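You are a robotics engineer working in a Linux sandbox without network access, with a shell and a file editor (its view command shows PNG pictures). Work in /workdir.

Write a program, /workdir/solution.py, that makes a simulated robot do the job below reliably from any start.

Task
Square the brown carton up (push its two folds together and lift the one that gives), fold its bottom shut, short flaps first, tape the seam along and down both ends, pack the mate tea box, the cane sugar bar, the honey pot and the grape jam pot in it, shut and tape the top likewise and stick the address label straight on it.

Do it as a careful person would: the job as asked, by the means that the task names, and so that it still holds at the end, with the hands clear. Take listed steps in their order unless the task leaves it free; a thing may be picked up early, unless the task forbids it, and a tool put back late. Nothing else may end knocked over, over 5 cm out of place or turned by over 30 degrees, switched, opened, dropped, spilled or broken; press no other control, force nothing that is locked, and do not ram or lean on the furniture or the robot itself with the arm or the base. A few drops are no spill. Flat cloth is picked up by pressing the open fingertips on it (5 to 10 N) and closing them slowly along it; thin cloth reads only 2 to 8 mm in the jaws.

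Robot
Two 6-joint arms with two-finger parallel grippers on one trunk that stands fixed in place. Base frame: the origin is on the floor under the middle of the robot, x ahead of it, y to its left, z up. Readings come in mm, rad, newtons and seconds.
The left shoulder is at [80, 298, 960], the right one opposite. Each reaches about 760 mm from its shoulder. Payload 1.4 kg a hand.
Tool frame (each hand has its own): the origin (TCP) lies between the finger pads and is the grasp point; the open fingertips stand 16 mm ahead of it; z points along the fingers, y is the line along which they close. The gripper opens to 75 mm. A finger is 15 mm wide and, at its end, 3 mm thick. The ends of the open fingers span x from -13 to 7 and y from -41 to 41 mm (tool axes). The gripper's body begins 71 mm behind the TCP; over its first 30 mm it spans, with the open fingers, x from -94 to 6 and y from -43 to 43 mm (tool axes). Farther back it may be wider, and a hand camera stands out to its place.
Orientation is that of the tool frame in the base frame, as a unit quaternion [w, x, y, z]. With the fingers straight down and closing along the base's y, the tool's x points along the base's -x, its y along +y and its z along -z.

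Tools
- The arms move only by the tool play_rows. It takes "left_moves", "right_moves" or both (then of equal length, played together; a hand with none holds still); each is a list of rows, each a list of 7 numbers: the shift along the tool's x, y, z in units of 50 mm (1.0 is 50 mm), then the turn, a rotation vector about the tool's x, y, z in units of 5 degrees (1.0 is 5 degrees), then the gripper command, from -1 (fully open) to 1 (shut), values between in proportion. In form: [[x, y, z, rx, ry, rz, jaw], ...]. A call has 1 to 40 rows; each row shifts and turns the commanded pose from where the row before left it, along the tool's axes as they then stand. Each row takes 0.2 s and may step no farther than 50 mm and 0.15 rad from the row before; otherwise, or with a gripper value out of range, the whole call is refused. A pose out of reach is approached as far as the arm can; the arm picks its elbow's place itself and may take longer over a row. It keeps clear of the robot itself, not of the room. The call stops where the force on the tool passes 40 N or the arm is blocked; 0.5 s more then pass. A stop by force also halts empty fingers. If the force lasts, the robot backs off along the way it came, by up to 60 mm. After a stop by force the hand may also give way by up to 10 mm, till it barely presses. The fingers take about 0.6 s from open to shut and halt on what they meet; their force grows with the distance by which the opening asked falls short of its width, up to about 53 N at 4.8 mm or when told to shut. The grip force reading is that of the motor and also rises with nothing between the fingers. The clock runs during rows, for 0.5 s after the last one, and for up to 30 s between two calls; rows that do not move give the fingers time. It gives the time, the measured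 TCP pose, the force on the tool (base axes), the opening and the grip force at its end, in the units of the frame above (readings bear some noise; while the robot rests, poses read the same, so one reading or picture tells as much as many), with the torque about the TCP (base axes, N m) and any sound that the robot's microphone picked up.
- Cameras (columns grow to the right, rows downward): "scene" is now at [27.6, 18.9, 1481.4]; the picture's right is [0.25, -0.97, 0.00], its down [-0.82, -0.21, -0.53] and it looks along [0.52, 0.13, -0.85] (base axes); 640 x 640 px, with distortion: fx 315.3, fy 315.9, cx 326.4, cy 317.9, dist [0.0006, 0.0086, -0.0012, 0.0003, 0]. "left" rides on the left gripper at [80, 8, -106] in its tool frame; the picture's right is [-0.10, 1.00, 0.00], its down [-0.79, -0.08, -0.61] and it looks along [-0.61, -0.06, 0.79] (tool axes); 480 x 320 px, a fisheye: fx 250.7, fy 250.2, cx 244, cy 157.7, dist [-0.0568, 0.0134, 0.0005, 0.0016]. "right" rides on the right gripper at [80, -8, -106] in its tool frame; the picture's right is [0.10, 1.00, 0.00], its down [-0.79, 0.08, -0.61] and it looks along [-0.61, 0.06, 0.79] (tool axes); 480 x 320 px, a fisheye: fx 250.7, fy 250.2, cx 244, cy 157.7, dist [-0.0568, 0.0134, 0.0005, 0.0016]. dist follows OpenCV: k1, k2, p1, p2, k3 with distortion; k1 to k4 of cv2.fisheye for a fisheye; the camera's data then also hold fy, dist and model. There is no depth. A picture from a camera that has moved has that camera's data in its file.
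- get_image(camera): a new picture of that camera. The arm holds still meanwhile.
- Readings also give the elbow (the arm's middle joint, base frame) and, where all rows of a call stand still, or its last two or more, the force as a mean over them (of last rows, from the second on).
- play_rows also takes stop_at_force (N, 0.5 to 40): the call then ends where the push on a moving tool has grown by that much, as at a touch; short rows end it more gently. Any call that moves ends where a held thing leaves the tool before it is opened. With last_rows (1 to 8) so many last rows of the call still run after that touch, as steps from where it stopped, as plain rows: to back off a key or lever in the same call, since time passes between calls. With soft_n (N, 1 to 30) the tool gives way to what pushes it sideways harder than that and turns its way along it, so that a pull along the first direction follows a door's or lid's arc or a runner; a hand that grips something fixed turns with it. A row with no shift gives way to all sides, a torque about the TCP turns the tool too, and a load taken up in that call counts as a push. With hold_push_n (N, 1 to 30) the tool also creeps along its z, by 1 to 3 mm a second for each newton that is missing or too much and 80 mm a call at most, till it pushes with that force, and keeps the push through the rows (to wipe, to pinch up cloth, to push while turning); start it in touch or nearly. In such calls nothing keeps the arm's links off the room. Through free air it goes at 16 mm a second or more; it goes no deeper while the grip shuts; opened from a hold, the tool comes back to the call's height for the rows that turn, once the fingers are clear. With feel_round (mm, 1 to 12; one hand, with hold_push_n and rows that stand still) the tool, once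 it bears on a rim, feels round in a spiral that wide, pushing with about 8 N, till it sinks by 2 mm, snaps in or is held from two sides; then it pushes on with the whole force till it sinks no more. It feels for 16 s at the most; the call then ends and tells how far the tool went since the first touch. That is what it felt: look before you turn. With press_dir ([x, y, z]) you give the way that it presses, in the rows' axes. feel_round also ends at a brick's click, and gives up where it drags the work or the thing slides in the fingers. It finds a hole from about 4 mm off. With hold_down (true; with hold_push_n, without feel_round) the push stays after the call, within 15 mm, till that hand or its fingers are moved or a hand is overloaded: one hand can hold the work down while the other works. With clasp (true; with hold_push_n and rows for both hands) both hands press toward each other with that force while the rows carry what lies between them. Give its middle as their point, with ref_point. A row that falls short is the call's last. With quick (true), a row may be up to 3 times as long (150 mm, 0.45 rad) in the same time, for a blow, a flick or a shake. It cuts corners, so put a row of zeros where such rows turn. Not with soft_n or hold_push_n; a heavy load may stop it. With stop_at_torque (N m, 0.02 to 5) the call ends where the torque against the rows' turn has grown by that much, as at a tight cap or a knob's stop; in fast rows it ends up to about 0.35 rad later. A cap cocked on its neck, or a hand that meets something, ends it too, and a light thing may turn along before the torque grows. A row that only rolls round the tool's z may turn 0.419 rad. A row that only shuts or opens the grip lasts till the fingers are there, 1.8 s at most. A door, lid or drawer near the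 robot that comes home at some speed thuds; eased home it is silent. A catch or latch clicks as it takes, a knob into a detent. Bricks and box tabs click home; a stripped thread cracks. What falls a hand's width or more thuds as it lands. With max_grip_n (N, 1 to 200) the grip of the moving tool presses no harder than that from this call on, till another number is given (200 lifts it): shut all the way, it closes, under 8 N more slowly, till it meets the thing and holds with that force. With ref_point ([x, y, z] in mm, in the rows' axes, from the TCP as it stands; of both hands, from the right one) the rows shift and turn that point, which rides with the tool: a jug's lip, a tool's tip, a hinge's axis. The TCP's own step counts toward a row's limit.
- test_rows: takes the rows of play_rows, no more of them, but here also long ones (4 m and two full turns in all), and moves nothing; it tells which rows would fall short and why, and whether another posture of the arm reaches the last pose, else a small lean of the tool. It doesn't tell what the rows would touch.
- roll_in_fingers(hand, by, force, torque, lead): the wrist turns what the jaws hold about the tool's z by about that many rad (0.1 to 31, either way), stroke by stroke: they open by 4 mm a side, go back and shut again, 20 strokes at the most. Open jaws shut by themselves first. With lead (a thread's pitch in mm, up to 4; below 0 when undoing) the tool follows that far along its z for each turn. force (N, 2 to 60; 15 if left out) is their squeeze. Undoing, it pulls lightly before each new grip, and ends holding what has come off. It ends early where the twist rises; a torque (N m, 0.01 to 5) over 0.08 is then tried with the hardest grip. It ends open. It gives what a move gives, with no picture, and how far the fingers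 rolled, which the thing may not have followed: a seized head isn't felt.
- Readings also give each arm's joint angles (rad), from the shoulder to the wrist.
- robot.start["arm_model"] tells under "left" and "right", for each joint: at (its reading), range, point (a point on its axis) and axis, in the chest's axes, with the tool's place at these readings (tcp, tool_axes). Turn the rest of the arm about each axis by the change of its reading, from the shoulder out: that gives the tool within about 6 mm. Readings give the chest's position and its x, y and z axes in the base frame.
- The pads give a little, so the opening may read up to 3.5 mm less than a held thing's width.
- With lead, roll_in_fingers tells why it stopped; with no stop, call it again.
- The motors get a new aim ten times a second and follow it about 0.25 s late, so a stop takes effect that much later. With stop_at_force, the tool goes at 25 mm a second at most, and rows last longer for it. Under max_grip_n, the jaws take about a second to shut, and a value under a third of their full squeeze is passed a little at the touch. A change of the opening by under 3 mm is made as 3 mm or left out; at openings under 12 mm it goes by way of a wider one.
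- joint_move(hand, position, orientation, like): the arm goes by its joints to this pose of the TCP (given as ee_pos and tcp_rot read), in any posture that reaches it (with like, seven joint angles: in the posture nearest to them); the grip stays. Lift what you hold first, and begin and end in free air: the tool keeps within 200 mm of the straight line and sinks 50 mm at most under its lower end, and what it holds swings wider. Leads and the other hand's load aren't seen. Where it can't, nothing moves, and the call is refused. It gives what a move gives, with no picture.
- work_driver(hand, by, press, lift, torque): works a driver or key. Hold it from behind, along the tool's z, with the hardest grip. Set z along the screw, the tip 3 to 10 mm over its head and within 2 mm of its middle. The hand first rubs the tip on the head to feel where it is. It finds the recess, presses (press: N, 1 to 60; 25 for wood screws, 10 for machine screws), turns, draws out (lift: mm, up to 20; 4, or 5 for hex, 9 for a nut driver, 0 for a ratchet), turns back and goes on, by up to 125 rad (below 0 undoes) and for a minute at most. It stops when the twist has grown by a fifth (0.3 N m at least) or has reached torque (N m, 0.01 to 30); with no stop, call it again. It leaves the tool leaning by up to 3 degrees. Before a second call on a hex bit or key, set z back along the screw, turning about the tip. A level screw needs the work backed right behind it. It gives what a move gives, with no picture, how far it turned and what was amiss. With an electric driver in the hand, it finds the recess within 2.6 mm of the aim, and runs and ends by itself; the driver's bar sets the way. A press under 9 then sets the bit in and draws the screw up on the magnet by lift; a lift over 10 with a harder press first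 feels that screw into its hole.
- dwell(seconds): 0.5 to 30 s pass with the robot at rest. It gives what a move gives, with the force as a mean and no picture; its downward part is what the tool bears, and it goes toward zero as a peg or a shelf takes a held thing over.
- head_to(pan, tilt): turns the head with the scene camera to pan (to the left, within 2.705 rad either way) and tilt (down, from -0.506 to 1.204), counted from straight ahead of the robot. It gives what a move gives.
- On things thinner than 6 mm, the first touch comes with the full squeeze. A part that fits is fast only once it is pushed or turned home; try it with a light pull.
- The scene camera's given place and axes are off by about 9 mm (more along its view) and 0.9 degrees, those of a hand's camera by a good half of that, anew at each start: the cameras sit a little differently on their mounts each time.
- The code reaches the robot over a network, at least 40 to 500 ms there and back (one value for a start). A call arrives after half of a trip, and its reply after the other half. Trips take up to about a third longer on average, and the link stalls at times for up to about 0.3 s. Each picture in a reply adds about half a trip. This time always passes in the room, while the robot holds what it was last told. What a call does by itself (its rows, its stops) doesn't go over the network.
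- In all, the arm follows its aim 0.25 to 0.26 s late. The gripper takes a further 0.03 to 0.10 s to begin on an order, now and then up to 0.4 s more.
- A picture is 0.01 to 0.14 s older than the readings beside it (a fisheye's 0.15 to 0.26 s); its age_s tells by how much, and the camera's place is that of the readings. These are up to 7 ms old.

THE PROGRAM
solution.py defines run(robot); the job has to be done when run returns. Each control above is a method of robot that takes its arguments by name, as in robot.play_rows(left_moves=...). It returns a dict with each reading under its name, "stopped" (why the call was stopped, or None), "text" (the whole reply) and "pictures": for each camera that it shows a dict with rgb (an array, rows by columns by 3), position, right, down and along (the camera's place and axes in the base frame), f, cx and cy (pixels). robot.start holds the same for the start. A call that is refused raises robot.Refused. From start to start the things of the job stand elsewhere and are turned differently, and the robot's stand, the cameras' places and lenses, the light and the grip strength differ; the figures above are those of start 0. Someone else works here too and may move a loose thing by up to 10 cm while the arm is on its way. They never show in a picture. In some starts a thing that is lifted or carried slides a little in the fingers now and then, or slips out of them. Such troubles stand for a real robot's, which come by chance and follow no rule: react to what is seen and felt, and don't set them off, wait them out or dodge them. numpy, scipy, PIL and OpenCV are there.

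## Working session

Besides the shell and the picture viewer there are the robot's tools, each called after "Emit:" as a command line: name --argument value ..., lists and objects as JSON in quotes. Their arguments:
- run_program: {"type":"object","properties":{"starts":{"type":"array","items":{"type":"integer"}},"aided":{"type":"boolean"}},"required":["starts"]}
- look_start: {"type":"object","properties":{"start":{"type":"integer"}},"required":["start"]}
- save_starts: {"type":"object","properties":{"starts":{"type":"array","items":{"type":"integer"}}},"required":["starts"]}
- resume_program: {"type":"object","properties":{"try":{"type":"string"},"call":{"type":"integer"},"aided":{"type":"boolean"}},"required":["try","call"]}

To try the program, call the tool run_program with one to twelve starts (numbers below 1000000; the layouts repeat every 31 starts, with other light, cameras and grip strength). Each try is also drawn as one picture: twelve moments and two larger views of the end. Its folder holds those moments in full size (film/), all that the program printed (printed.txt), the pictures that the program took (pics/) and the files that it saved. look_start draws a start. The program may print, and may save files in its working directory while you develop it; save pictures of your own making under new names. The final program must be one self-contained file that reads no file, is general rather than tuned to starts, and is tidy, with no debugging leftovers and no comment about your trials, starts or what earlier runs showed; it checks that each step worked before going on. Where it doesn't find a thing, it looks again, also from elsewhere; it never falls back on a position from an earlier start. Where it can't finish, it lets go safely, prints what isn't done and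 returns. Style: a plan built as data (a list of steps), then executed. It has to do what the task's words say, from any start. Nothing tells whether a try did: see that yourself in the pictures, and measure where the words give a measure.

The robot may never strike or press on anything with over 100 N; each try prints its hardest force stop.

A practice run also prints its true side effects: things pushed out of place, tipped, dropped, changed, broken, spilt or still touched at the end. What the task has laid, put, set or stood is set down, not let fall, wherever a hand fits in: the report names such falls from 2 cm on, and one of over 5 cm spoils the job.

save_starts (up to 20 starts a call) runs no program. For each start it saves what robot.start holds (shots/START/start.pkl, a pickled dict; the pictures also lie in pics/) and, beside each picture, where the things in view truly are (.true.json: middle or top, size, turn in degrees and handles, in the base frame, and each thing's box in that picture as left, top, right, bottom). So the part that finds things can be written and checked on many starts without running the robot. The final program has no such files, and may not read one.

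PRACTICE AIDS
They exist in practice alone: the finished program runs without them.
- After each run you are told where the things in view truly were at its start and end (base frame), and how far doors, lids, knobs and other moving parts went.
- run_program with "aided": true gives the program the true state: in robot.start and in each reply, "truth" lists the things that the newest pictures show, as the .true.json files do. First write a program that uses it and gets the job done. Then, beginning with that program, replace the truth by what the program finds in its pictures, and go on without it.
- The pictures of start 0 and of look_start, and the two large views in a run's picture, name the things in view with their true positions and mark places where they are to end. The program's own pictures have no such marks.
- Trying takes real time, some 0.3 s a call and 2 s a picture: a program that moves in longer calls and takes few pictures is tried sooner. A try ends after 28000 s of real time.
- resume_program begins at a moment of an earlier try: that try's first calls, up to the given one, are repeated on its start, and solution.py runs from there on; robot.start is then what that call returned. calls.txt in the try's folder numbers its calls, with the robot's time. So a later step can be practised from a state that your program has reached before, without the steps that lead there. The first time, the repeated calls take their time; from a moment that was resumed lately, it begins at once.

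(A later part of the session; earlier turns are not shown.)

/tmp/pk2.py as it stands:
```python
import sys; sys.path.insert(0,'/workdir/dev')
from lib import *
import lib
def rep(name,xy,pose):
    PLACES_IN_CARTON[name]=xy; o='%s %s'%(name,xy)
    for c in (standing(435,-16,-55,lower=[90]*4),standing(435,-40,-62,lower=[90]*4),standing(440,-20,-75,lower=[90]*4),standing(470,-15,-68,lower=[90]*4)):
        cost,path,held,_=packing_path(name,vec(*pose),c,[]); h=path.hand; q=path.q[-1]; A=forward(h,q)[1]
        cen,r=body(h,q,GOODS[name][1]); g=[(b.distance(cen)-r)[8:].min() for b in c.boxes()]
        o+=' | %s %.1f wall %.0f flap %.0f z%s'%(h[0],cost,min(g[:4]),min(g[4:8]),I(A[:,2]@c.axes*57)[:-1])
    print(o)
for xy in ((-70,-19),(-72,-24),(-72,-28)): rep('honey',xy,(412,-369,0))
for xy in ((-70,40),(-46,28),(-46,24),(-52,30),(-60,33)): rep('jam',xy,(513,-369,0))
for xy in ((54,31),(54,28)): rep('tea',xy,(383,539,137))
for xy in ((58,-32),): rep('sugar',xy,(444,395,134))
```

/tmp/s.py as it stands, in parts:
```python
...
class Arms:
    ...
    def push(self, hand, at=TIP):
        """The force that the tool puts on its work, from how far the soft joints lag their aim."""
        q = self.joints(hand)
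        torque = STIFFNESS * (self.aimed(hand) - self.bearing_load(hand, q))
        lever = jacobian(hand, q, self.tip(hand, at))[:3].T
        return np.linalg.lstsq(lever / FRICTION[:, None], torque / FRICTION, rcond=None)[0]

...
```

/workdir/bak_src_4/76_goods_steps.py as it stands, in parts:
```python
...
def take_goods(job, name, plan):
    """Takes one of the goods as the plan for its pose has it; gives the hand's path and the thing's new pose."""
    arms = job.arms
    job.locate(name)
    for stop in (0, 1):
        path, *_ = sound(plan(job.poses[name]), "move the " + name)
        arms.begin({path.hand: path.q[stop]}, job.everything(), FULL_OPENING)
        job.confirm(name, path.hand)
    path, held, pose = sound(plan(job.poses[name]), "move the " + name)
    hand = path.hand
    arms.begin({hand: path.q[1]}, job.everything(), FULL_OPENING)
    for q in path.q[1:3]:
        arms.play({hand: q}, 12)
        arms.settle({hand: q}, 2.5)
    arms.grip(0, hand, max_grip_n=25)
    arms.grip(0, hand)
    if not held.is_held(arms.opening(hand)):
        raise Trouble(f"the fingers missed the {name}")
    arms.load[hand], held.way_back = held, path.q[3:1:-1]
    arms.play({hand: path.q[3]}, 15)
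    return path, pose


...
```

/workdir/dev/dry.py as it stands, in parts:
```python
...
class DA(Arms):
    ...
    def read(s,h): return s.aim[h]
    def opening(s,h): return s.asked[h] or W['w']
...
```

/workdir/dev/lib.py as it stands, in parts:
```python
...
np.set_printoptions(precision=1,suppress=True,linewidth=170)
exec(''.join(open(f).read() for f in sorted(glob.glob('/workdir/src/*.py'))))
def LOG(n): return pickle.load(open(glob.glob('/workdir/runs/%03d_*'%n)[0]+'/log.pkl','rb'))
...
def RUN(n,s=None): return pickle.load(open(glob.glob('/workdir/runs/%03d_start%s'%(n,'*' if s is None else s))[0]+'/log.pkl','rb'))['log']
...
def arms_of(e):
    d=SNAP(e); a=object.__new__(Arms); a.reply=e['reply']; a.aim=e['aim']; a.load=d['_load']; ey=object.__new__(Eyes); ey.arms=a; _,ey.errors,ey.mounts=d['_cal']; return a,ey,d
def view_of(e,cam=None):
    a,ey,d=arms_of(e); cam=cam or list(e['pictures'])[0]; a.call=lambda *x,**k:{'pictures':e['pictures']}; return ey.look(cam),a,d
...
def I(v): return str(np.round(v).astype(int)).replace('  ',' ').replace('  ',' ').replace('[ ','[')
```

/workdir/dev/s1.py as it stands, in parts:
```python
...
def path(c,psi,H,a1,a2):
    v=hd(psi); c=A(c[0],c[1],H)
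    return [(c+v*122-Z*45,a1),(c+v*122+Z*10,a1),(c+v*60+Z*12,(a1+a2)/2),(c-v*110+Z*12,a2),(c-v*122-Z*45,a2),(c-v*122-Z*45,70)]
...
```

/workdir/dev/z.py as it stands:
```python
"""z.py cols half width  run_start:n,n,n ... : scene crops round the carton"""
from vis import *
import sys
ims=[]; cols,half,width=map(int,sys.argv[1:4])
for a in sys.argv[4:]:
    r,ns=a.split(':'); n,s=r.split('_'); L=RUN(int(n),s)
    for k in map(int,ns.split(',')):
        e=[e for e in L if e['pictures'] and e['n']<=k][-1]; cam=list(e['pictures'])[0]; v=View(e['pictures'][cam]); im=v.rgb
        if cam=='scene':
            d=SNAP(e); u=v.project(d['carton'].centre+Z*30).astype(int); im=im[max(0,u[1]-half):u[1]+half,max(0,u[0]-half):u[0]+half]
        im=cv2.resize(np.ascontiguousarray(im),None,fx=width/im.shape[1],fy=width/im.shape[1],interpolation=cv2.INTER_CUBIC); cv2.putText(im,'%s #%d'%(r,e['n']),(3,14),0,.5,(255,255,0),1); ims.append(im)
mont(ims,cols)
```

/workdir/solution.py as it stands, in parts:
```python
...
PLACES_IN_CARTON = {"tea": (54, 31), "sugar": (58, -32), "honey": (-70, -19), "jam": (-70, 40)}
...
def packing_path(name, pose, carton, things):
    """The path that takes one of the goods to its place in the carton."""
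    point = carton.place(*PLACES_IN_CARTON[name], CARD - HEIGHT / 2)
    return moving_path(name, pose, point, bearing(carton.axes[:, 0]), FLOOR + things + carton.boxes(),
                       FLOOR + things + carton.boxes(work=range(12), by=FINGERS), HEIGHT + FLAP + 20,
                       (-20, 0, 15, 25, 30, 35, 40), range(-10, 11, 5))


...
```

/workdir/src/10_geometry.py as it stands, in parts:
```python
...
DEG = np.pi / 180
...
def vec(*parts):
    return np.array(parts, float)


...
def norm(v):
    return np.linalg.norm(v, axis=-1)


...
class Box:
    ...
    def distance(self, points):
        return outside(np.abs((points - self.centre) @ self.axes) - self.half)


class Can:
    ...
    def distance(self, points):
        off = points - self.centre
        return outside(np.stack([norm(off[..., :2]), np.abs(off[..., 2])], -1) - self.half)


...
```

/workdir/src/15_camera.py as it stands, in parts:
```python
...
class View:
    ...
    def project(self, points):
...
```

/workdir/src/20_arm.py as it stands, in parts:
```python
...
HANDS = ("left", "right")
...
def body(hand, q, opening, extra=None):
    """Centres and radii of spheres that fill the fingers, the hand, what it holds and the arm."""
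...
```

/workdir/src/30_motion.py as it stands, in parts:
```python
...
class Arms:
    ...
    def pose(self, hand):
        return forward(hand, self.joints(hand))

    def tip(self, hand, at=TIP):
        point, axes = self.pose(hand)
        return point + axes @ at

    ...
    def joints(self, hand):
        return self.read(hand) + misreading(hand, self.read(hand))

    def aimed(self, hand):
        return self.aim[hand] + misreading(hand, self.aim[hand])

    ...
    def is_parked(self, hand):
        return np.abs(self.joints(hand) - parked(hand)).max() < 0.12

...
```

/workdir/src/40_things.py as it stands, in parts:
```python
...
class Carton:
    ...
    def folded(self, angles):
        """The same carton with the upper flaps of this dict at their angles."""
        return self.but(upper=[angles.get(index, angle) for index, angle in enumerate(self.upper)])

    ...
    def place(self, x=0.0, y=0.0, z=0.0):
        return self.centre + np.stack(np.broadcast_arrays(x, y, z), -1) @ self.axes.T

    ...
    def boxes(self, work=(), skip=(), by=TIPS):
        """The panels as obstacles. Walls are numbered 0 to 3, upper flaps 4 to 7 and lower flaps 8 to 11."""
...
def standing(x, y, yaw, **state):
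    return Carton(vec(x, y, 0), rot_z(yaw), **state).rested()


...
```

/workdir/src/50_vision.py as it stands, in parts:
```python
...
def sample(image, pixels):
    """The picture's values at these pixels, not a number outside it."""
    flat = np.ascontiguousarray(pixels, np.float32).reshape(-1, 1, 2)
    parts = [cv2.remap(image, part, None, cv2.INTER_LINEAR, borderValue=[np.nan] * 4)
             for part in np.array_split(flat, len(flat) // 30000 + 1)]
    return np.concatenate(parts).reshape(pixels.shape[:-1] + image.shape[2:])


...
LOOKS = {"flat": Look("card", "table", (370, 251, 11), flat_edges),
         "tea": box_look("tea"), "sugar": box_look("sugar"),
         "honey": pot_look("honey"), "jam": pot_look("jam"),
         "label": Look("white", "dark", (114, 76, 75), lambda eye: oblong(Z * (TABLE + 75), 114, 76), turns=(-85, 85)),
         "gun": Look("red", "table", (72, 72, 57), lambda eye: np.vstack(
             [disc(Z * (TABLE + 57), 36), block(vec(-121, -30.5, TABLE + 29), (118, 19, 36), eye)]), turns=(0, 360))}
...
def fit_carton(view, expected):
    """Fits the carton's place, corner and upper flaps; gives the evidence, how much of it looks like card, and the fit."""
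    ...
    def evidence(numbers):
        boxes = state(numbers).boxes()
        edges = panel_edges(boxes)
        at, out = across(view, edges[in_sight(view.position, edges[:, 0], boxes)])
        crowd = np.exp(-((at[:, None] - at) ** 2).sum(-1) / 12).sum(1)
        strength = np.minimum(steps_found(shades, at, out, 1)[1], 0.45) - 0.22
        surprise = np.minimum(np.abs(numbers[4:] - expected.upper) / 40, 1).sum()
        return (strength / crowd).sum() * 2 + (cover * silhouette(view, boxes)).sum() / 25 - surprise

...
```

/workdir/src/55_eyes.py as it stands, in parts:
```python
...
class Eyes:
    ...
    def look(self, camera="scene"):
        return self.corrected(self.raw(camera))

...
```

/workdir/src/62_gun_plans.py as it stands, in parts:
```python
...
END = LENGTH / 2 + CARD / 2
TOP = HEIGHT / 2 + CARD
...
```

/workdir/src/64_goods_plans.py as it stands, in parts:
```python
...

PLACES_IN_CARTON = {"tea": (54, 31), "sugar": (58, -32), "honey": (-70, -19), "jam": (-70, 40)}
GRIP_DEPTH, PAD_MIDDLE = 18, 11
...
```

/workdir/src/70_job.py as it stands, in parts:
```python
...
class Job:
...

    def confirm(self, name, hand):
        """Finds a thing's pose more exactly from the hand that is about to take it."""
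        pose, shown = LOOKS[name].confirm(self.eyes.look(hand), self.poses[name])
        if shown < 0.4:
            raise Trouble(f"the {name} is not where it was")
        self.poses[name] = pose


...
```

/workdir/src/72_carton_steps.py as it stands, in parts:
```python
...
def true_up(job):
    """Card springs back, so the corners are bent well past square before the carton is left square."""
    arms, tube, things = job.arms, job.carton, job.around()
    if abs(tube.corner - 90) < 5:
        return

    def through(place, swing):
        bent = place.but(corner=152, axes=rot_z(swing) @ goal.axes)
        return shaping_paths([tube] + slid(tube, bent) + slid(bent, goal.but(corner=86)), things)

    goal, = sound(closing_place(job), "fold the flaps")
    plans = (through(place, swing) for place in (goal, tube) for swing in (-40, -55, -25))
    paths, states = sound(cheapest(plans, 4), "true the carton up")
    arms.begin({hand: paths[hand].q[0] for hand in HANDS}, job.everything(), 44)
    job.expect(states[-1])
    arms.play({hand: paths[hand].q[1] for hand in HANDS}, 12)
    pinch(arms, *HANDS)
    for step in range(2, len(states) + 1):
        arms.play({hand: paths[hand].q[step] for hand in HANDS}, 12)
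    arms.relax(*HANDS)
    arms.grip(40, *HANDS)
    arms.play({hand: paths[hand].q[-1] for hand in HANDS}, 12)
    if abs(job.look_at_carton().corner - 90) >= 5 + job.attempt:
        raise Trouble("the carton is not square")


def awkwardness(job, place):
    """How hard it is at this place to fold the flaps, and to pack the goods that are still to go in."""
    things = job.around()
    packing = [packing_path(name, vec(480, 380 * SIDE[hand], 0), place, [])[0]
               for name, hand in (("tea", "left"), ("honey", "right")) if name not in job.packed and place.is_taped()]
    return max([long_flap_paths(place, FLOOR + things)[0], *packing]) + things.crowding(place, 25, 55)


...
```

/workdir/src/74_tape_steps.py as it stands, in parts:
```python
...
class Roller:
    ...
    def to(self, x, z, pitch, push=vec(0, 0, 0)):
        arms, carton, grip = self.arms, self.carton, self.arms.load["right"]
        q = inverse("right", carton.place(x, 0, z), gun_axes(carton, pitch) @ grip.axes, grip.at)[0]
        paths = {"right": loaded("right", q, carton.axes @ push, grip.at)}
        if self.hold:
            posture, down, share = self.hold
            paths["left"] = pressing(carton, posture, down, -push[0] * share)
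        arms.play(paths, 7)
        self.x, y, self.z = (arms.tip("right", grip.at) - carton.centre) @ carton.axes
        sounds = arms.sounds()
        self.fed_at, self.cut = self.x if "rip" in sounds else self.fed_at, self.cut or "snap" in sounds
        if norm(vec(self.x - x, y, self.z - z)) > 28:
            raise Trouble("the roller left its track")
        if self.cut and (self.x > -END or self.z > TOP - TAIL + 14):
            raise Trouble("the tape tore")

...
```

```bash
cd /workdir/dev; cat > /tmp/pk.py <<'EOF'
import sys; sys.path.insert(0,'/workdir/dev')
from lib import *
for s,ns in ((13,(571,572,574)),(10,(444,445,447))):
    L={e['n']:e for e in RUN(103,s)}
    for n in ns:
        e=L[n]; a,ey,d=arms_of(e); c=d['carton']; h=[h for h in HANDS if not a.is_parked(h)][0]; p,A=a.pose(h)
        cen,r=body(h,a.joints(h),a.opening(h)); gaps=np.array([(b.distance(cen)-r) for b in c.boxes()])
        print(s,n,'tip',I((a.tip(h)-c.centre)@c.axes),'z',I(A[:,2]@c.axes*57),'x',I(A[:,0]@c.axes*57),'q',I(a.joints(h)/DEG),'dq',((a.aimed(h)-a.joints(h))/DEG).round(1))
        print('    ',[(int(k),int(b),round(gaps[k,b]),I((cen[b]-c.centre)@c.axes)) for k,b in zip(*np.where(gaps<9))])
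        T=e['T']; print('    ',{k:(v['now'],v['n']) for k,v in T.items() if 'top flap' in k})
EOF
python3 /tmp/pk.py
```

```text
13 571 tip [-70 39 26] z [-35 14 -43] x [42 -9 -37] q [36 43 84 35 38 -69] dq [-0.1 -0.5  1.4 -1.9  0.9  0.1]
     [(2, 1, 6, '[-64 65 35]'), (2, 3, 8, '[-55 63 27]'), (2, 5, 5, '[-60 64 52]'), (2, 7, 6, '[-53 63 46]'), (2, 9, 7, '[-46 62 40]'), (2, 15, 8, '[-35 60 58]'), (6, 5, 5, '[-60 64 52]'), (6, 7, 7, '[-53 63 46]'), (6, 11, 3, '[-53 64 75]'), (6, 13, 5, '[-44 62 67]'), (6, 15, 6, '[-35 60 58]'), (6, 17, -2, '[-45 65 104]'), (6, 19, 0, '[-31 62 92]'), (6, 21, 2, '[-20 60 82]')]
     {'left top flap': (-0.2, 569), 'front top flap': (-0.5, 571), 'back top flap': (-0.6, 571), 'right top flap': (-1.4, 571)}
13 572 tip [-70 43 -2] z [-35 14 -42] x [42 -8 -38] q [36 46 86 29 38 -69] dq [ 0.   0.5  1.1 -1.6  0.4  0.1]
     [(2, 1, 2, '[-64 69 8]'), (2, 3, 4, '[-55 68 0]'), (2, 5, 1, '[-60 68 25]'), (2, 7, 2, '[-53 67 19]'), (2, 9, 3, '[-46 66 13]'), (2, 11, -1, '[-53 67 48]'), (2, 13, 0, '[-44 66 40]'), (2, 15, 2, '[-35 64 31]'), (2, 19, 3, '[-31 65 65]'), (2, 21, -1, '[-20 63 55]'), (6, 11, -1, '[-53 67 48]'), (6, 13, 5, '[-44 66 40]'), (6, 17, -6, '[-44 68 77]'), (6, 19, -4, '[-31 65 65]'), (6, 21, -2, '[-20 63 55]'), (6, 22, 5, '[-57 59 125]'), (6, 25, 8, '[-39 55 108]')]
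     {'left top flap': (-0.2, 569), 'front top flap': (-0.5, 572), 'back top flap': (-4.2, 572), 'right top flap': (-1.4, 572)}
13 574 tip [-73 46 -6] z [-36 15 -42] x [42 -7 -38] q [36 47 86 27 39 -69] dq [ 0.1  1.   2.1  0.1 -1.1  1.2]
     [(2, 1, 0, '[-67 72 4]'), (2, 3, 1, '[-58 70 -4]'), (2, 5, -1, '[-62 70 22]'), (2, 7, 0, '[-56 69 15]'), (2, 9, 1, '[-49 68 9]'), (2, 11, -3, '[-56 69 44]'), (2, 13, -2, '[-47 68 36]'), (2, 15, 0, '[-37 66 27]'), (2, 19, -1, '[-33 67 61]'), (2, 21, -4, '[-22 65 51]'), (6, 11, 0, '[-56 69 44]'), (6, 13, 7, '[-47 68 36]'), (6, 17, -8, '[-47 69 73]'), (6, 19, -6, '[-33 67 61]'), (6, 21, -4, '[-22 65 51]'), (6, 22, 4, '[-59 59 121]'), (6, 25, 7, '[-41 56 104]')]
     {'left top flap': (-0.2, 569), 'front top flap': (-0.5, 574), 'back top flap': (-4.6, 574), 'right top flap': (-1.4, 574)}
10 444 tip [-71 36 23] z [-36 14 -42] x [42 -9 -38] q [33 41 88 31 38 -66] dq [ 0.1 -0.1 -0.1 -0.6 -0.3 -0.3]
     [(2, 1, 9, '[-66 63 33]'), (2, 5, 7, '[-61 62 50]'), (2, 7, 8, '[-54 61 44]'), (2, 15, 9, '[-36 58 56]'), (6, 5, 7, '[-61 62 50]'), (6, 11, 5, '[-54 62 72]'), (6, 13, 7, '[-45 60 64]'), (6, 15, 8, '[-36 58 56]'), (6, 17, 1, '[-45 63 102]'), (6, 19, 3, '[-32 60 90]'), (6, 21, 5, '[-21 58 80]')]
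     {'back top flap': (-0.5, 444), 'front top flap': (-0.5, 444), 'left top flap': (0.5, 442), 'right top flap': (1.3, 444)}
10 445 tip [-72 43 0] z [-36 15 -42] x [42 -8 -38] q [33 44 90 25 38 -66] dq [-0.   0.8  0.5 -0.7 -0.3 -0.1]
     [(2, 1, 2, '[-67 70 9]'), (2, 3, 4, '[-58 68 1]'), (2, 5, 1, '[-62 68 27]'), (2, 7, 2, '[-55 67 21]'), (2, 9, 3, '[-49 66 15]'), (2, 11, -1, '[-55 67 49]'), (2, 13, 0, '[-46 66 41]'), (2, 15, 2, '[-37 64 32]'), (2, 19, 5, '[-33 65 66]'), (2, 21, -1, '[-22 63 56]'), (6, 11, -1, '[-55 67 49]'), (6, 13, 4, '[-46 66 41]'), (6, 17, -5, '[-46 68 78]'), (6, 19, -3, '[-33 65 66]'), (6, 21, -2, '[-22 63 56]'), (6, 22, 7, '[-58 58 126]')]
     {'back top flap': (-4.1, 445), 'front top flap': (-0.5, 445), 'left top flap': (0.5, 442), 'right top flap': (0.2, 445)}
10 447 tip [-71 45 -6] z [-36 15 -42] x [41 -7 -39] q [33 45 90 24 38 -67] dq [ 0.2  1.4  1.3  1.1 -2.2  0.7]
     [(2, 1, 0, '[-66 72 4]'), (2, 3, 1, '[-57 70 -4]'), (2, 5, -1, '[-61 70 22]'), (2, 7, 0, '[-54 69 16]'), (2, 9, 1, '[-48 68 9]'), (2, 11, -3, '[-54 69 44]'), (2, 13, -1, '[-45 67 36]'), (2, 15, 0, '[-36 66 27]'), (2, 19, -1, '[-32 67 61]'), (2, 21, -4, '[-21 65 51]'), (6, 11, 0, '[-54 69 44]'), (6, 13, 8, '[-45 67 36]'), (6, 17, -7, '[-45 69 73]'), (6, 19, -5, '[-32 67 61]'), (6, 21, -4, '[-21 65 51]'), (6, 22, 6, '[-57 59 121]'), (6, 25, 8, '[-39 56 104]')]
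     {'back top flap': (-5.1, 447), 'front top flap': (-0.5, 447), 'left top flap': (0.5, 442), 'right top flap': (0.2, 447)}
```

```bash
cd /workdir; cat > /tmp/pk3.py <<'EOF'
exec(open('/tmp/pk2.py').read().split('def rep')[0])
C=[standing(x,y,yaw,lower=[90]*4) for x,y,yaw in ((435,-16,-55),(435,-40,-62),(440,-20,-75),(470,-15,-68),(445,-15,-68),(445,5,-68),(460,-35,-76),(445,-55,-68),(490,-15,-70),(450,25,-60))]
def rep(name,xy,pose):
    PLACES_IN_CARTON[name]=xy
    return '%s %s '%(name,xy)+' '.join('%.1f'%packing_path(name,vec(*pose),c,[])[0] for c in C)
from multiprocessing import Pool
J=[('honey',xy,(412,-369,0)) for xy in ((-70,-19),(-75,-18),(-76,-16))]+[('jam',xy,(513,-369,0)) for xy in ((-70,40),(-44,33),(-46,31),(-48,34),(-50,36))]
print('\n'.join(Pool(2).starmap(rep,J)))
EOF
OMP_NUM_THREADS=1 python3 /tmp/pk3.py
```

```text
honey (-70, -19) 1.6 1.2 0.4 1.7 0.9 0.9 0.6 0.6 2.1 2.1
honey (-75, -18) 2.1 1.1 0.8 1.6 0.6 1.0 0.4 0.8 3.4 1.7
honey (-76, -16) 1.0 1.3 0.4 1.0 0.8 1.2 0.4 1.0 3.7 1.8
jam (-70, 40) 0.9 0.9 0.9 0.7 0.9 0.7 0.9 0.8 1.1 0.9
jam (-44, 33) 2.9 2.4 2.8 3.1 2.3 2.4 2.3 2.8 35.5 2.6
jam (-46, 31) 2.3 1.9 2.0 2.2 1.6 1.6 1.6 1.9 33.6 2.2
jam (-48, 34) 1.0 1.0 1.0 3.2 1.0 1.5 1.0 1.0 32.0 2.9
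jam (-50, 36) 1.5 1.5 1.5 2.2 1.5 1.8 1.5 1.5 4.6 3.4
```

```bash
cd /workdir; python3 - <<'EOF'
def sub(p,a,b):
    p='/workdir/src/'+p; s=open(p).read(); assert s.count(a)==1,(p,a,s.count(a)); open(p,'w').write(s.replace(a,b))
sub('64_goods_plans.py','"honey": (-70, -19), "jam": (-70, 40)','"honey": (-74, -17), "jam": (-49, 35)')
sub('72_carton_steps.py','(("tea", "left"), ("honey", "right"))','(("tea", "left"), ("jam", "right"))')
sub('70_job.py','''    def confirm(self, name, hand):
        """Finds a thing's pose more exactly from the hand that is about to take it."""
        pose, shown = LOOKS[name].confirm(self.eyes.look(hand), self.poses[name])
        if shown < 0.4:
''','''    def confirm(self, name, hand, within):
        """Finds a thing's pose more exactly from the hand that is about to take it."""
        pose, shown = LOOKS[name].confirm(self.eyes.look(hand), self.poses[name])
        if shown < 0.4 or norm(pose[:2] - self.poses[name][:2]) > within:
''')
sub('76_goods_steps.py','''    for stop in (0, 1):
''','''    for stop, within in ((0, 30), (1, 9)):
''')
sub('76_goods_steps.py','job.confirm(name, path.hand)','job.confirm(name, path.hand, within)')
sub('74_tape_steps.py','(self.x > -END or','(self.x > 0 or')
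sub('72_carton_steps.py','''    if abs(tube.corner - 90) < 5:
        return
''','''    if abs(tube.corner - 90) < (10 if job.attempt else 5):
        return
''')
sub('72_carton_steps.py','>= 5 + job.attempt:','>= 10:')
EOF
grep -n "true_up\|not square" -B2 runs/103_start*/out.txt | grep -v "==.*stand\|^--" | cut -c1-200
```

```text
runs/103_start0/out.txt-33-#143 LOOK 440/0.97 441/0.97 C[455  -9 868] yaw -63 up [ 0  0 57] corner 86 U[-4  1 -3  5] L[0 0 0 0] ERR [-1  2  1] 0 1 [-3  2 -3  4] 
runs/103_start0/out.txt:34:== #143 true_up done t=318 cpu 11
runs/103_start10/out.txt-29-#120 LOOK 319/0.95 320/0.95 C[456 -13 868] yaw -63 up [ 0  0 57] corner 84 U[-3  4 -4  1] L[0 0 0 0] ERR [-3  1  1] -1 1 [-3  2 -3  2] 
runs/103_start10/out.txt:30:#120 TROUBLE square the carton up: the carton is not square [('succeeds', 2564), ('true_up', 1912)]
runs/103_start10/out.txt-38-== #122 take_stock_again done t=261 cpu 4
runs/103_start10/out.txt-39-#140 LOOK 319/0.95 319/0.95 C[454 -14 868] yaw -62 up [ 0  0 57] corner 83 U[-3  3 -4  2] L[0 0 0 0] ERR [-3  1  1] -1 0 [-3  3 -3  3] 
runs/103_start10/out.txt:40:#140 TROUBLE square the carton up: the carton is not square [('succeeds', 2564), ('true_up', 1912)]
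runs/103_start10/out.txt-48-== #142 take_stock_again done t=310 cpu 5
runs/103_start10/out.txt-49-#160 LOOK 321/0.95 321/0.95 C[456 -14 868] yaw -62 up [ 0  0 57] corner 84 U[-4  3 -4  1] L[0 0 0 0] ERR [-2  1  1] -1 1 [-3  2 -2  3] 
runs/103_start10/out.txt:50:== #160 true_up done t=363 cpu 10
runs/103_start13/out.txt-48-#189 LOOK 303/0.96 303/0.96 C[453 -13 868] yaw -69 up [ 0  0 57] corner 83 U[-2  0 -3  2] L[0 0 0 0] ERR [ 0 -1  1] 0 -1 [-1  0 -1  2] 
runs/103_start13/out.txt:49:#189 TROUBLE square the carton up: the carton is not square [('succeeds', 2564), ('true_up', 1912)]
runs/103_start13/out.txt-57-== #191 take_stock_again done t=446 cpu 4
runs/103_start13/out.txt-58-#209 LOOK 303/0.97 302/0.97 C[454 -13 868] yaw -70 up [ 0  0 57] corner 84 U[-2  1 -3  1] L[0 0 0 0] ERR [0 0 1] -0 -0 [-1  1 -1  2] 
runs/103_start13/out.txt:59:== #209 true_up done t=496 cpu 7
```

```bash
cd /workdir; ls runs/103_start13; grep -n "LOOK" runs/103_start13/out.txt | sed -n '8,40p' | cut -c1-190 | awk '{$3="";print}' | sed 's/[0-9]*\/[01]\.[0-9]* //g' | cut -c1-150; tail -12 runs/103_start13/out.txt | cut -c1-200; cat runs/103_start13/printed.txt | tail -20
```

```text
calls.txt
film
film.png
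log.pkl
out.txt
pics
printed.txt
solution.py
58:#209 LOOK  C[454 -13 868] yaw -70 up [ 0 0 57] corner 84 U[-2 1 -3 1] L[0 0 0 0] ERR [0 0 1] -0 -0 [-1 1 -1 2]
60:#217 LOOK  C[454 -12 868] yaw -70 up [ 0 0 57] corner 87 U[72 3 -4 0] L[0 0 0 0] ERR [-2 1 1] -0 -0 [ 0 -73 -2 1]
62:#218 LOOK  C[453 -12 868] yaw -70 up [ 0 0 57] corner 87 U[72 -4 -4 1] L[0 0 0 0] ERR [-2 1 1] -0 -1 [ 0 -80 -3 2]
70:#227 LOOK  C[454 -13 868] yaw -69 up [ 0 0 57] corner 87 U[76 4 -4 0] L[0 0 0 0] ERR [-2 1 1] 0 -1 [ 0 -78 -3 2]
72:#228 LOOK  C[453 -12 868] yaw -70 up [ 0 0 57] corner 87 U[76 -4 -5 1] L[0 0 0 0] ERR [-2 1 1] -0 -1 [ -1 -86 -3 2]
80:#237 LOOK  C[454 -13 868] yaw -70 up [ 0 0 57] corner 87 U[79 3 -4 0] L[0 0 0 0] ERR [-2 0 1] 0 -0 [ 1 -85 -2 1]
82:#238 LOOK  C[454 -13 868] yaw -69 up [ 0 0 57] corner 87 U[79 4 -4 0] L[0 0 0 0] ERR [-2 0 1] 0 -0 [ 0 -85 -2 1]
90:#247 LOOK  C[454 -12 868] yaw -69 up [ 0 0 57] corner 87 U[80 5 -4 0] L[0 0 0 0] ERR [-2 0 1] 0 -0 [ 0 -82 -3 2]
92:#248 LOOK  C[454 -13 868] yaw -69 up [ 0 0 57] corner 87 U[81 85 -4 0] L[0 0 0 0] ERR [-2 0 1] 0 -0 [ 1 -2 -2 1]
100:#269 LOOK  C[457 -19 868] yaw -69 up [ 0 0 57] corner 87 U[89 86 35 51] L[0 0 0 0] ERR [-1 1 1] 0 -1 [ 2 -3 1 -2]
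102:#279 LOOK  C[456 -13 868] yaw -28 up [ 0 0 57] corner 88 U[36 86 34 53] L[0 0 0 0] ERR [ 0 -1 1] 1 0 [-52 -2 0 1]
106:#301 LOOK  C[451 -22 868] yaw -26 up [ 0 0 57] corner 88 U[40 99 89 87] L[0 0 0 0] ERR [0 0 1] 0 -0 [-50 9 0 -3] l[-76 13 55] F[ 3 -1 -14] w52
138:#351 LOOK  C[454 -26 868] yaw -24 up [ 0 0 57] corner 87 U[39 88 88 81] L[0 0 0 0] ERR [-1 1 1] 1 -1 [-51 -2 -2 -9]
148:#371 LOOK  C[453 -27 868] yaw -23 up [ 0 0 57] corner 89 U[40 57 94 85] L[0 0 0 0] ERR [-1 0 1] 0 0 [-50 -33 4 -6] l[-90 4 55] F[ 5 -1 -17] w52
179:#414 LOOK  C[455 -25 868] yaw -22 up [ 0 0 57] corner 88 U[40 80 86 82] L[0 0 0 0] ERR [0 0 1] 0 -0 [-50 -10 -5 -8]
182:#443 LOOK  C[444 -25 858] yaw -192 up [-56 12 0] corner 90 U[0 0 0 0] L[90 90 90 90] ERR [-4 -3 5] 112 -1 [-1 -1 -1 0]
184:#454 LOOK  C[435 -17 793] yaw 124 up [ 0 0 57] corner 90 U[ 3 -3 5 -2] L[90 90 90 90] ERR [-2 0 0] 0 -1 [ 2 -3 4 -2]
191:#485 LOOK  C[442 -13 793] yaw -57 up [ 0 0 57] corner 90 U[-3 3 -2 5] L[90 90 90 90] ERR [-1 1 0] 1 -1 [-3 2 -1 4]
200:#517 LOOK  C[439 -16 793] yaw -55 up [ 0 0 57] corner 90 U[-3 3 -2 5] L[90 90 90 90] ERR [-2 1 0] 0 -1 [-3 2 -2 4]
208:#545 LOOK  C[435 -16 793] yaw -54 up [ 0 0 57] corner 90 U[-3 1 -2 4] L[90 90 90 90] ERR [-2 0 0] 1 -1 [-3 2 -2 4]
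217:#581 LOOK  C[438 -11 793] yaw -57 up [ 0 0 57] corner 90 U[-4 1 -3 4] L[90 90 90 90] ERR [-2 0 0] 1 -1 [-3 2 -2 4]
220:#589 LOOK  C[439 -12 793] yaw -57 up [ 0 0 57] corner 90 U[27 65 -3 -1] L[90 90 90 90] ERR [-1 0 0] 1 -1 [-37 -2 -1 0]
222:#590 LOOK  C[439 -12 793] yaw -57 up [ 0 0 57] corner 90 U[27 66 -3 -1] L[90 90 90 90] ERR [-1 0 0] 1 -1 [-37 -1 -1 0]
226:#599 LOOK  C[439 -12 793] yaw -57 up [ 0 0 57] corner 90 U[71 67 -3 0] L[90 90 90 90] ERR [-1 -1 0] 1 -1 [ 2 -3 -2 0]
230:#619 LOOK  C[451 -13 793] yaw -52 up [ 0 0 57] corner 90 U[83 82 32 -2] L[90 90 90 90] ERR [-12 19 0] 17 -1 [ 1 -5 -1 -1]
232:#620 LOOK  C[451 -13 793] yaw -52 up [ 0 0 57] corner 90 U[83 82 32 -2] L[90 90 90 90] ERR [-12 19 0] 17 -1 [ 1 -5 -1 -1]
236:#638 LOOK  C[451 -15 793] yaw -53 up [ 0 0 57] corner 90 U[91 89 35 51] L[90 90 90 90] ERR [-1 0 0] 1 -1 [ 3 2 -1 1]
241:#648 LOOK  C[446 -18 793] yaw -33 up [ 0 0 57] corner 90 U[88 79 34 49] L[90 90 90 90] ERR [-1 0 0] 1 -1 [ 0 -8 1 -1]
245:#667 LOOK  C[446 -19 793] yaw -32 up [ 0 0 57] corner 90 U[35 92 96 88] L[90 90 90 90] ERR [ 0 -1 0] 1 -1 [-55 2 7 -3] l[-75 -1 56] F[ 3 -1 -14] w
276:#710 LOOK  C[446 -18 793] yaw -32 up [ 0 0 57] corner 90 U[34 89 91 81] L[90 90 90 90] ERR [-1 0 0] 1 -1 [-56 -1 0 -9]
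== #710 tape_seam done t=1844 cpu 10
== #716 put_gun_aside done t=1862 cpu 0
#718 find gun scene [484 -502   29] 0.55 [8 5 0]
#731 find gun scene [482 -355    1] 0.63 [8  2 -1]
== #731 put_gun_back done t=1891 cpu 1
#732 find label scene [404 239 -21] 0.76 [-2  0  0]
#766 find stuck scene [460  10 147] 0.56 [ -1    2 -179]
== #766 stick_label done t=1950 cpu 1
#775 MOVED grape jam pot [398.  55. 770.] -> [391.  57. 770.] 0 since 774
#782 find stuck scene [441  23 148] 0.57 [-1   1 179]
== #782 smooth_label done t=2000 cpu 0
FINISHED
Trouble square the carton up stopped in row 2 (left hand): the arm was blocked (hand on something outside); the commanded pose is now the measured one
Trouble square the carton up the carton is not square
Trouble fold the bottom shut a short flap stands open
Trouble fold the bottom shut a short flap stands open
Trouble fold the bottom shut a short flap stands open
Trouble fold the bottom shut a short flap stands open
Trouble tape the bottom the tape tore
Trouble fold the top shut a short flap stands open
Trouble fold the top shut a long flap stands open
```

```bash
cd /workdir/dev; cat > /tmp/lf.py <<'EOF'
import sys; sys.path.insert(0,'/workdir/dev')
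from lib import *
n,s,a0,a1=map(int,sys.argv[1:5])
for e in RUN(n,s):
    if a0<=e['n']<=a1 and e['name']=='play_rows':
        a,ey,d=arms_of(e); c=d['carton']; o='#%d'%e['n']
        for h in HANDS:
            if not a.is_parked(h): o+=' %s%s F%s w%.0f'%(h[0],I((a.tip(h)-c.centre)@c.axes),I(a.push(h)@c.axes),a.opening(h))
        T=e['T']; k=sys.argv[5] if len(sys.argv)>5 else 'top'
        o+=' '+' '.join('%s%.0f%s'%(w[0],T[w+' %s flap'%k]['now'],'' if T[w+' %s flap'%k]['n']==e['n'] else '?') for w in ('left','right','back','front'))
        t=T['front %s flap'%k]; o+=' piv%s'%I((t['pivot']-c.centre)@c.axes)
        print(o)
EOF
python3 /tmp/lf.py 103 13 599 638
```

```text
#600 l[-119 75 151] F[1 0 0] w44 l69 r71 b-1 f-0 piv[1 -76 50]
#601 l[-94 77 107] F[3 1 -2] w44 l69 r71 b-1 f-0 piv[1 -76 50]
#602 l[-94 78 107] F[3 0 -2] w2 l69 r71 b1 f-0 piv[1 -76 50]
#603 l[-94 78 107] F[2 0 -2] w2 r[-62 1 150] F[0 0 0] w10 l69 r71 b1 f-0 piv[1 -76 50]
#604 l[-94 77 107] F[3 1 -2] w2 r[-63 -13 36] F[1 -1 -1] w10 l114 r106 b1 f-0 piv[2 -75 50]
#605 l[-93 54 100] F[-2 -1 -4] w7 r[-63 -21 36] F[0 1 -2] w10 l111 r108 b26 f-11 piv[14 -65 50]
#606 l[-90 42 92] F[0 1 -5] w3 r[-64 -28 146] F[1 0 1] w10 l84 r88 b39 f-2 piv[18 -65 50]
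#607 l[-91 37 85] F[-4 -1 -3] w3 r[-64 -28 145] F[1 0 1] w10 l86 r88 b48 f-2 piv[15 -66 50]
#608 l[-91 37 85] F[-3 -1 -4] w2 r[0 -114 112] F[0 1 0] w0 l86 r88 b48 f-1 piv[15 -66 50]
#609 l[-91 37 85] F[-3 -1 -4] w2 r[1 -92 113] F[0 1 0] w0 l86 r88 b48 f-1 piv[15 -66 50]
#610 l[-91 37 85] F[-2 0 -5] w3 r[-2 2 83] F[0 6 -14] w0 l86 r88 b49 f8 piv[15 -67 50]
#611 l[-89 28 69] F[-3 -1 -1] w2 r[-2 2 83] F[0 6 -14] w0 l88 r89 b67 f7 piv[15 -66 50]
#612 l[-90 41 92] F[-1 0 -1] w3 r[-2 2 83] F[0 6 -14] w0 l85 r88 b42 f8 piv[15 -67 50]
#613 l[-90 42 92] F[-2 0 0] w3 r[1 -36 167] F[0 -1 2] w0 l85 r88 b42 f-2 piv[15 -66 50]
#614 l[-89 42 92] F[-1 0 0] w2 r[1 -36 167] F[0 -1 2] w0 l84 r88 b41 f-2 piv[15 -66 50]
#615 l[-89 42 93] F[0 0 0] w26 r[1 -36 167] F[0 -1 2] w0 l83 r87 b33 f-2 piv[15 -66 50]
#616 l[-119 18 138] F[-4 -3 2] w26 r[0 -36 167] F[0 -1 2] w0 l83 r87 b33 f-2 piv[15 -66 50]
#617 l[-119 18 138] F[-4 -3 2] w26 l83 r87 b33 f-2 piv[15 -66 50]
#618 l83? r87? b33? f-2 piv[15 -66 50]
#622 l[-117 25 136] F[3 1 -1] w44 l83 r87 b33 f-2 piv[2 -76 50]
#623 l[-95 49 94] F[4 2 -2] w44 l83 r87 b33 f-2 piv[2 -76 50]
#624 l[-93 48 95] F[3 1 -2] w2 l83 r87 b33 f-2 piv[2 -76 50]
#625 l[-95 41 88] F[2 1 -6] w2 l85 r88 b42 f-2 piv[1 -77 50]
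#626 l[-94 35 83] F[0 1 -5] w2 l86 r88 b50 f-2 piv[0 -76 50]
#627 l[-94 36 83] F[0 0 -5] w2 r[0 -112 115] F[0 1 -1] w0 l86 r88 b50 f-2 piv[0 -76 50]
#628 l[-94 36 83] F[0 0 -5] w2 r[0 -93 113] F[0 2 -1] w0 l86 r88 b50 f-2 piv[0 -76 50]
#629 l[-94 37 82] F[1 1 -6] w2 r[-1 -10 60] F[0 1 -8] w0 l89 r89 b51 f84 piv[2 -76 50]
#630 l[-93 27 68] F[0 1 -2] w2 r[0 -11 59] F[0 1 -7] w0 l90 r89 b68 f85 piv[2 -76 50]
#631 l[-92 42 89] F[0 0 0] w2 r[0 -13 58] F[0 1 -8] w0 l90 r89 b43 f86 piv[1 -77 50]
#632 l[-92 42 89] F[0 0 0] w2 r[0 -36 165] F[-1 -1 2] w0 l88 r88 b43 f50 piv[1 -77 50]
#633 l[-92 41 89] F[0 0 0] w2 r[0 -36 166] F[-1 -1 2] w0 l88 r88 b43 f50 piv[1 -77 50]
#634 l[-92 41 89] F[-1 0 0] w26 r[0 -36 166] F[0 -1 2] w0 l88 r87 b36 f50 piv[1 -77 50]
#635 l[-119 18 136] F[-6 -3 3] w26 r[0 -36 166] F[0 -1 2] w0 l88 r87 b36 f50 piv[1 -77 50]
#636 l[-119 18 136] F[-6 -3 4] w26 l88 r87 b36 f50 piv[1 -77 50]
#637 l88? r87? b36? f50? piv[1 -77 50]
```

```bash
cd /workdir; grep -h "tape_seam done" runs/103_start0/out.txt runs/103_start10/out.txt runs/103_start13/out.txt; grep -l "tape_seam done" runs/09*/out.txt runs/10*/out.txt | tr '\n' ' '
```

```text
== #244 tape_seam done t=602 cpu 11
== #260 tape_seam done t=629 cpu 9
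== #554 tape_seam done t=1283 cpu 10
== #414 tape_seam done t=1071 cpu 11
== #710 tape_seam done t=1844 cpu 10
runs/102_start1/out.txt runs/103_start0/out.txt runs/103_start10/out.txt runs/103_start13/out.txt 
```

```bash
cd /workdir/dev; grep -h "tape_seam done" ../runs/102_start1/out.txt; python3 z.py 3 75 450 103_0:244 103_10:260,554 103_13:414,710 102_1:$(grep -h "tape_seam done" ../runs/102_start1/out.txt | head -1 | sed 's/== #\([0-9]*\).*/\1/')
```

```text
== #271 tape_seam done t=537 cpu 17
(900, 1350, 3)
```

View /workdir/v/a.png

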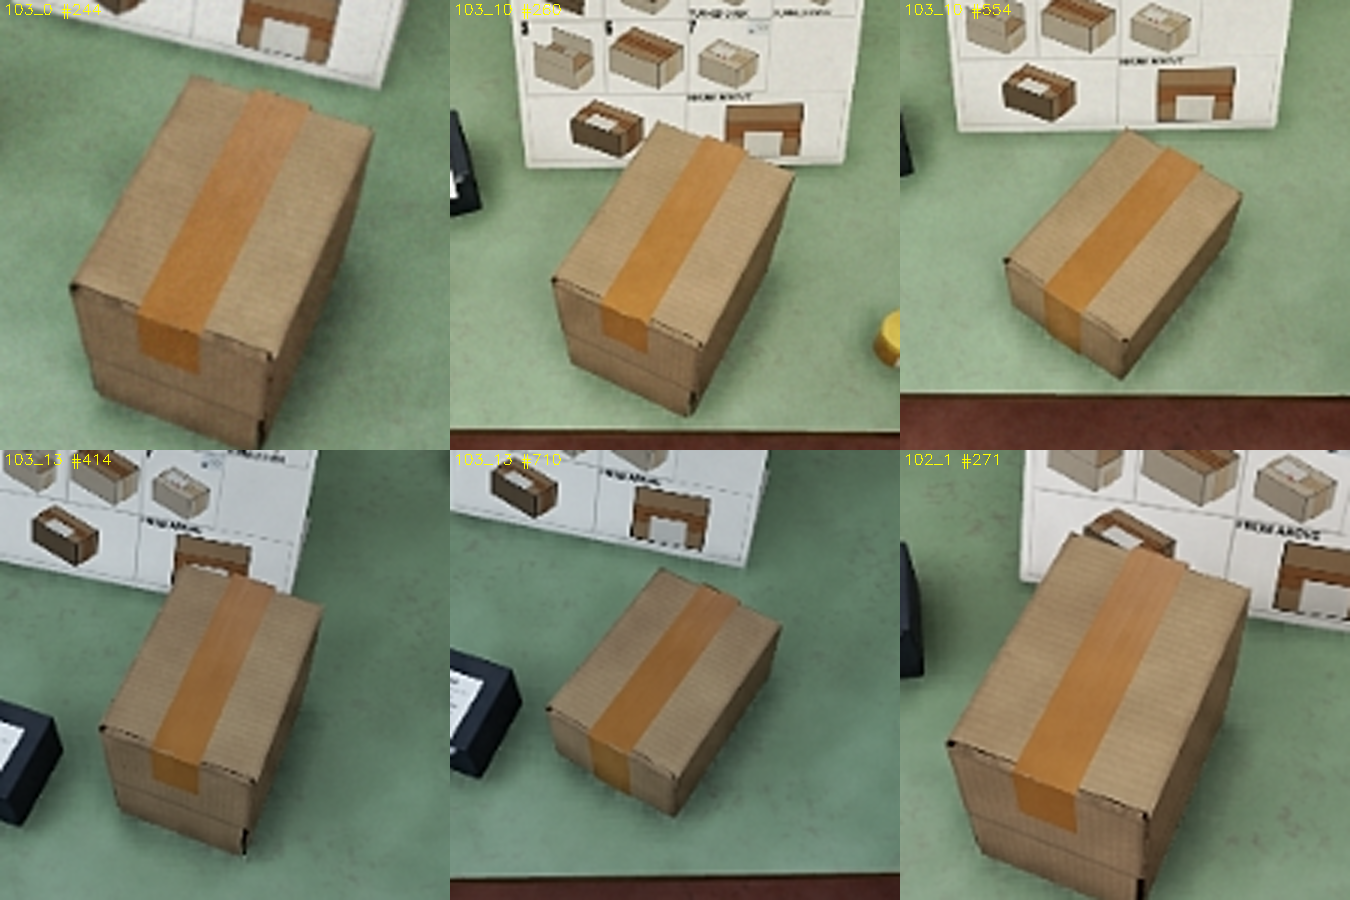

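```bash
cd /workdir; python3 - <<'EOF'
def sub(p,a,b):
    p='/workdir/src/'+p; s=open(p).read(); assert s.count(a)==1,(p,a,s.count(a)); open(p,'w').write(s.replace(a,b))
sub('50_vision.py','surprise = np.minimum(np.abs(numbers[4:] - expected.upper) / 40, 1).sum()','surprise = 3 * np.minimum(np.abs(numbers[4:] - expected.upper) / 25, 1).sum()')
EOF
cd dev; export OMP_NUM_THREADS=1; ls -la /tmp/cset.pkl; python3 cset.py | cut -c1-150; echo WRONG; python3 cset.py wrong | cut -c1-150
cat > /tmp/tp.py <<'EOF'
import sys; sys.path.insert(0,'/workdir/dev')
from lib import *
for n,s,ks in ((103,0,[244]),(103,10,[260,554]),(103,13,[279,351,414,648,710]),(102,1,[271])):
    L={e['n']:e for e in RUN(n,s)}
    for k in ks:
        v,a,d=view_of(L[k]); c=fit_carton(v,d['carton'].folded(dict.fromkeys(range(4),90)))[2]
        o=v.tones[...,0]-v.tones[...,1]
        def at(x,y,z): return sample(o,v.project(c.place(x,np.array(y),z))).mean()
        top=[at(x,[-12,-6,6,12],TOP)-at(x,[-58,-50,50,58],TOP) for x in range(-100,101,25)]
        tail=[at(-END,[-12,-6,6,12],TOP-z)-at(-END,[-58,-50,50,58],TOP-z) for z in range(10,61,8)]
        print(n,s,k,I(c.upper),I(np.array(top)*100),I(np.array(tail)*100))
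EOF
python3 /tmp/tp.py
```

```text
-rw-r--r-- 1 agent agent 749693472 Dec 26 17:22 /tmp/cset.pkl
098_start1#227 208 0.90 [-3 2 1] [0 -1] [0 0 11 33] true [90 89 86 55] []
101_start1#217 190 0.94 [-3 2 1] [0 0] [0 0 22 -13] true [89 89 64 85] ['seen']
101_start1#224 204 0.90 [-3 2 1] [0 1] [0 0 16 -3] true [89 89 80 82] ['seen']
103_start10#217 105 0.61 [-4 -1 1] [0 0] [0 0 -1 -7] true [90 90 88 90] ['hold_shut']
103_start13#590 182 0.96 [-1 0 0] [1 -1] [-37 -2 -1 0] true [64 67 -2 0] []
103_start13#619 131 0.96 [-12 19 0] [17 -1] [0 0 -1 -1] true [83 87 33 -2] []
103_start13#620 136 0.96 [-12 19 0] [17 -1] [0 0 -1 -1] true [83 87 33 -2] []
96 rms [2.7 1.8 1.6 0.8 2.  1.4 3.4 4.6]
WRONG
096_start1#162L 319 0.85 [15 16 1] [-20 14] [-10 -19 18 6] true [87 79 -2 -2] []
096_start1#202T 304 0.89 [-2 1 1] [-1 -2] [0 0 -1 34] true [87 87 36 52] []
096_start10#137L 206 0.82 [19 12 1] [-16 7] [3 12 13 52] true [76 76 -2 -2] []
096_start10#161T 203 0.96 [-2 0 1] [0 0] [0 0 48 -2] true [87 87 36 52] []
096_start10#177T 193 0.65 [-2 -1 1] [-1 -1] [0 0 -1 -2] true [87 87 36 51] []
096_start5#168L 258 0.78 [33 19 1] [-25 11] [0 4 21 2] true [78 81 -1 -1] []
103_start0#151L 281 0.86 [32 20 1] [-24 14] [-4 6 29 14] true [77 73 -2 -2] []
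103_start10#168L 200 0.70 [12 14 1] [-26 14] [-75 12 14 50] true [72 76 -2 -2] []
103_start10#188T 206 0.96 [-1 0 1] [0 0] [0 0 55 -1] true [87 87 34 51] []
103_start10#198T 193 0.65 [-2 -1 1] [0 -1] [0 0 -1 -2] true [87 87 34 51] []
103_start10#462L 176 0.94 [-2 -1 0] [-1 0] [0 14 -2 0] true [66 66 -1 0] []
103_start10#482T 149 0.95 [-4 -1 0] [0 0] [0 0 51 -1] true [87 87 34 49] []
103_start13#217L 200 0.72 [24 9 1] [-18 14] [10 4 -2 -11] true [72 76 -2 -2] []
103_start13#218L 203 0.72 [21 8 1] [-17 13] [-3 4 -5 -9] true [72 76 -2 -2] []
103_start13#227L 214 0.79 [15 6 1] [-12 9] [1 4 -1 -2] true [76 82 -1 -2] []
103_start13#228L 209 0.76 [19 8 1] [-16 13] [-1 -2 -1 3] true [76 82 -1 -2] []
103_start13#237L 201 0.74 [20 10 1] [-23 18] [3 -8 0 5] true [78 88 -1 -1] []
103_start13#238L 210 0.77 [18 7 1] [-15 11] [0 -1 -1 -2] true [78 88 -1 -1] []
103_start13#247L 212 0.79 [17 7 1] [-14 11] [-2 0 2 -3] true [80 86 -1 -1] []
103_start13#248L 210 0.80 [18 7 1] [-15 11] [-1 1 3 -3] true [80 86 -1 -1] []
103_start13#269T 194 0.96 [-1 1 1] [0 0] [0 0 52 -3] true [88 88 34 52] []
103_start13#517S 175 0.95 [-2 1 0] [1 -1] [-3 78 -2 4] true [0 1 0 1] []
103_start13#545S 170 0.95 [-2 0 0] [0 -1] [-3 81 -2 4] true [0 -1 0 0] []
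103_start13#589L 174 0.96 [-1 0 0] [1 -1] [18 14 -1 0] true [64 67 -2 0] []
103_start13#590L 173 0.96 [-1 -1 0] [1 -1] [18 -4 -1 0] true [64 67 -2 0] []
103_start13#599L 177 0.96 [-1 0 0] [1 -1] [11 4 -1 0] true [69 71 -1 0] []
103_start13#619T 128 0.95 [-13 19 0] [17 -1] [0 0 55 0] true [83 87 33 -2] []
103_start13#620T 128 0.95 [-12 19 0] [17 -1] [0 0 55 -1] true [83 87 33 -2] []
103_start13#638T 142 0.97 [-1 0 0] [1 -1] [0 0 53 -1] true [88 87 36 50] []
75 rms [4.9 4.1 4.5 4.1 3.5 3.7 4.6 4.3]
103 0 244 [92 92 85 82] [61 58 53 51 45 34 28 24 25] [78 80 77 75 73 68 52]
103 10 260 [92 92 86 82] [64 64 60 57 57 51 47 42 41] [72 67 64 62 61 55 37]
103 10 554 [92 92 84 83] [67 65 64 60 56 59 55 45 43] [54 52 49 47 46 46 46]
103 13 279 [29 86 35 52] [-2 -4 -8 -18 -23 -2 -6 -12 -3] [0 0 0 1 1 1 1]
103 13 351 [92 92 87 82] [61 59 57 53 48 39 33 30 30] [69 70 67 67 67 62 45]
103 13 414 [92 92 86 82] [61 59 56 53 46 39 32 29 29] [70 73 70 70 70 66 48]
103 13 648 [90 85 34 49] [-4 -8 -5 -24 -23 -14 -9 -10 -6] [-1 -1 0 5 17 35 52]
103 13 710 [92 92 85 83] [68 64 61 59 59 54 42 36 33] [59 60 58 57 57 57 56]
102 1 271 [92 92 83 83] [62 59 55 51 45 37 30 26 25] [74 73 72 71 71 69 54]
```

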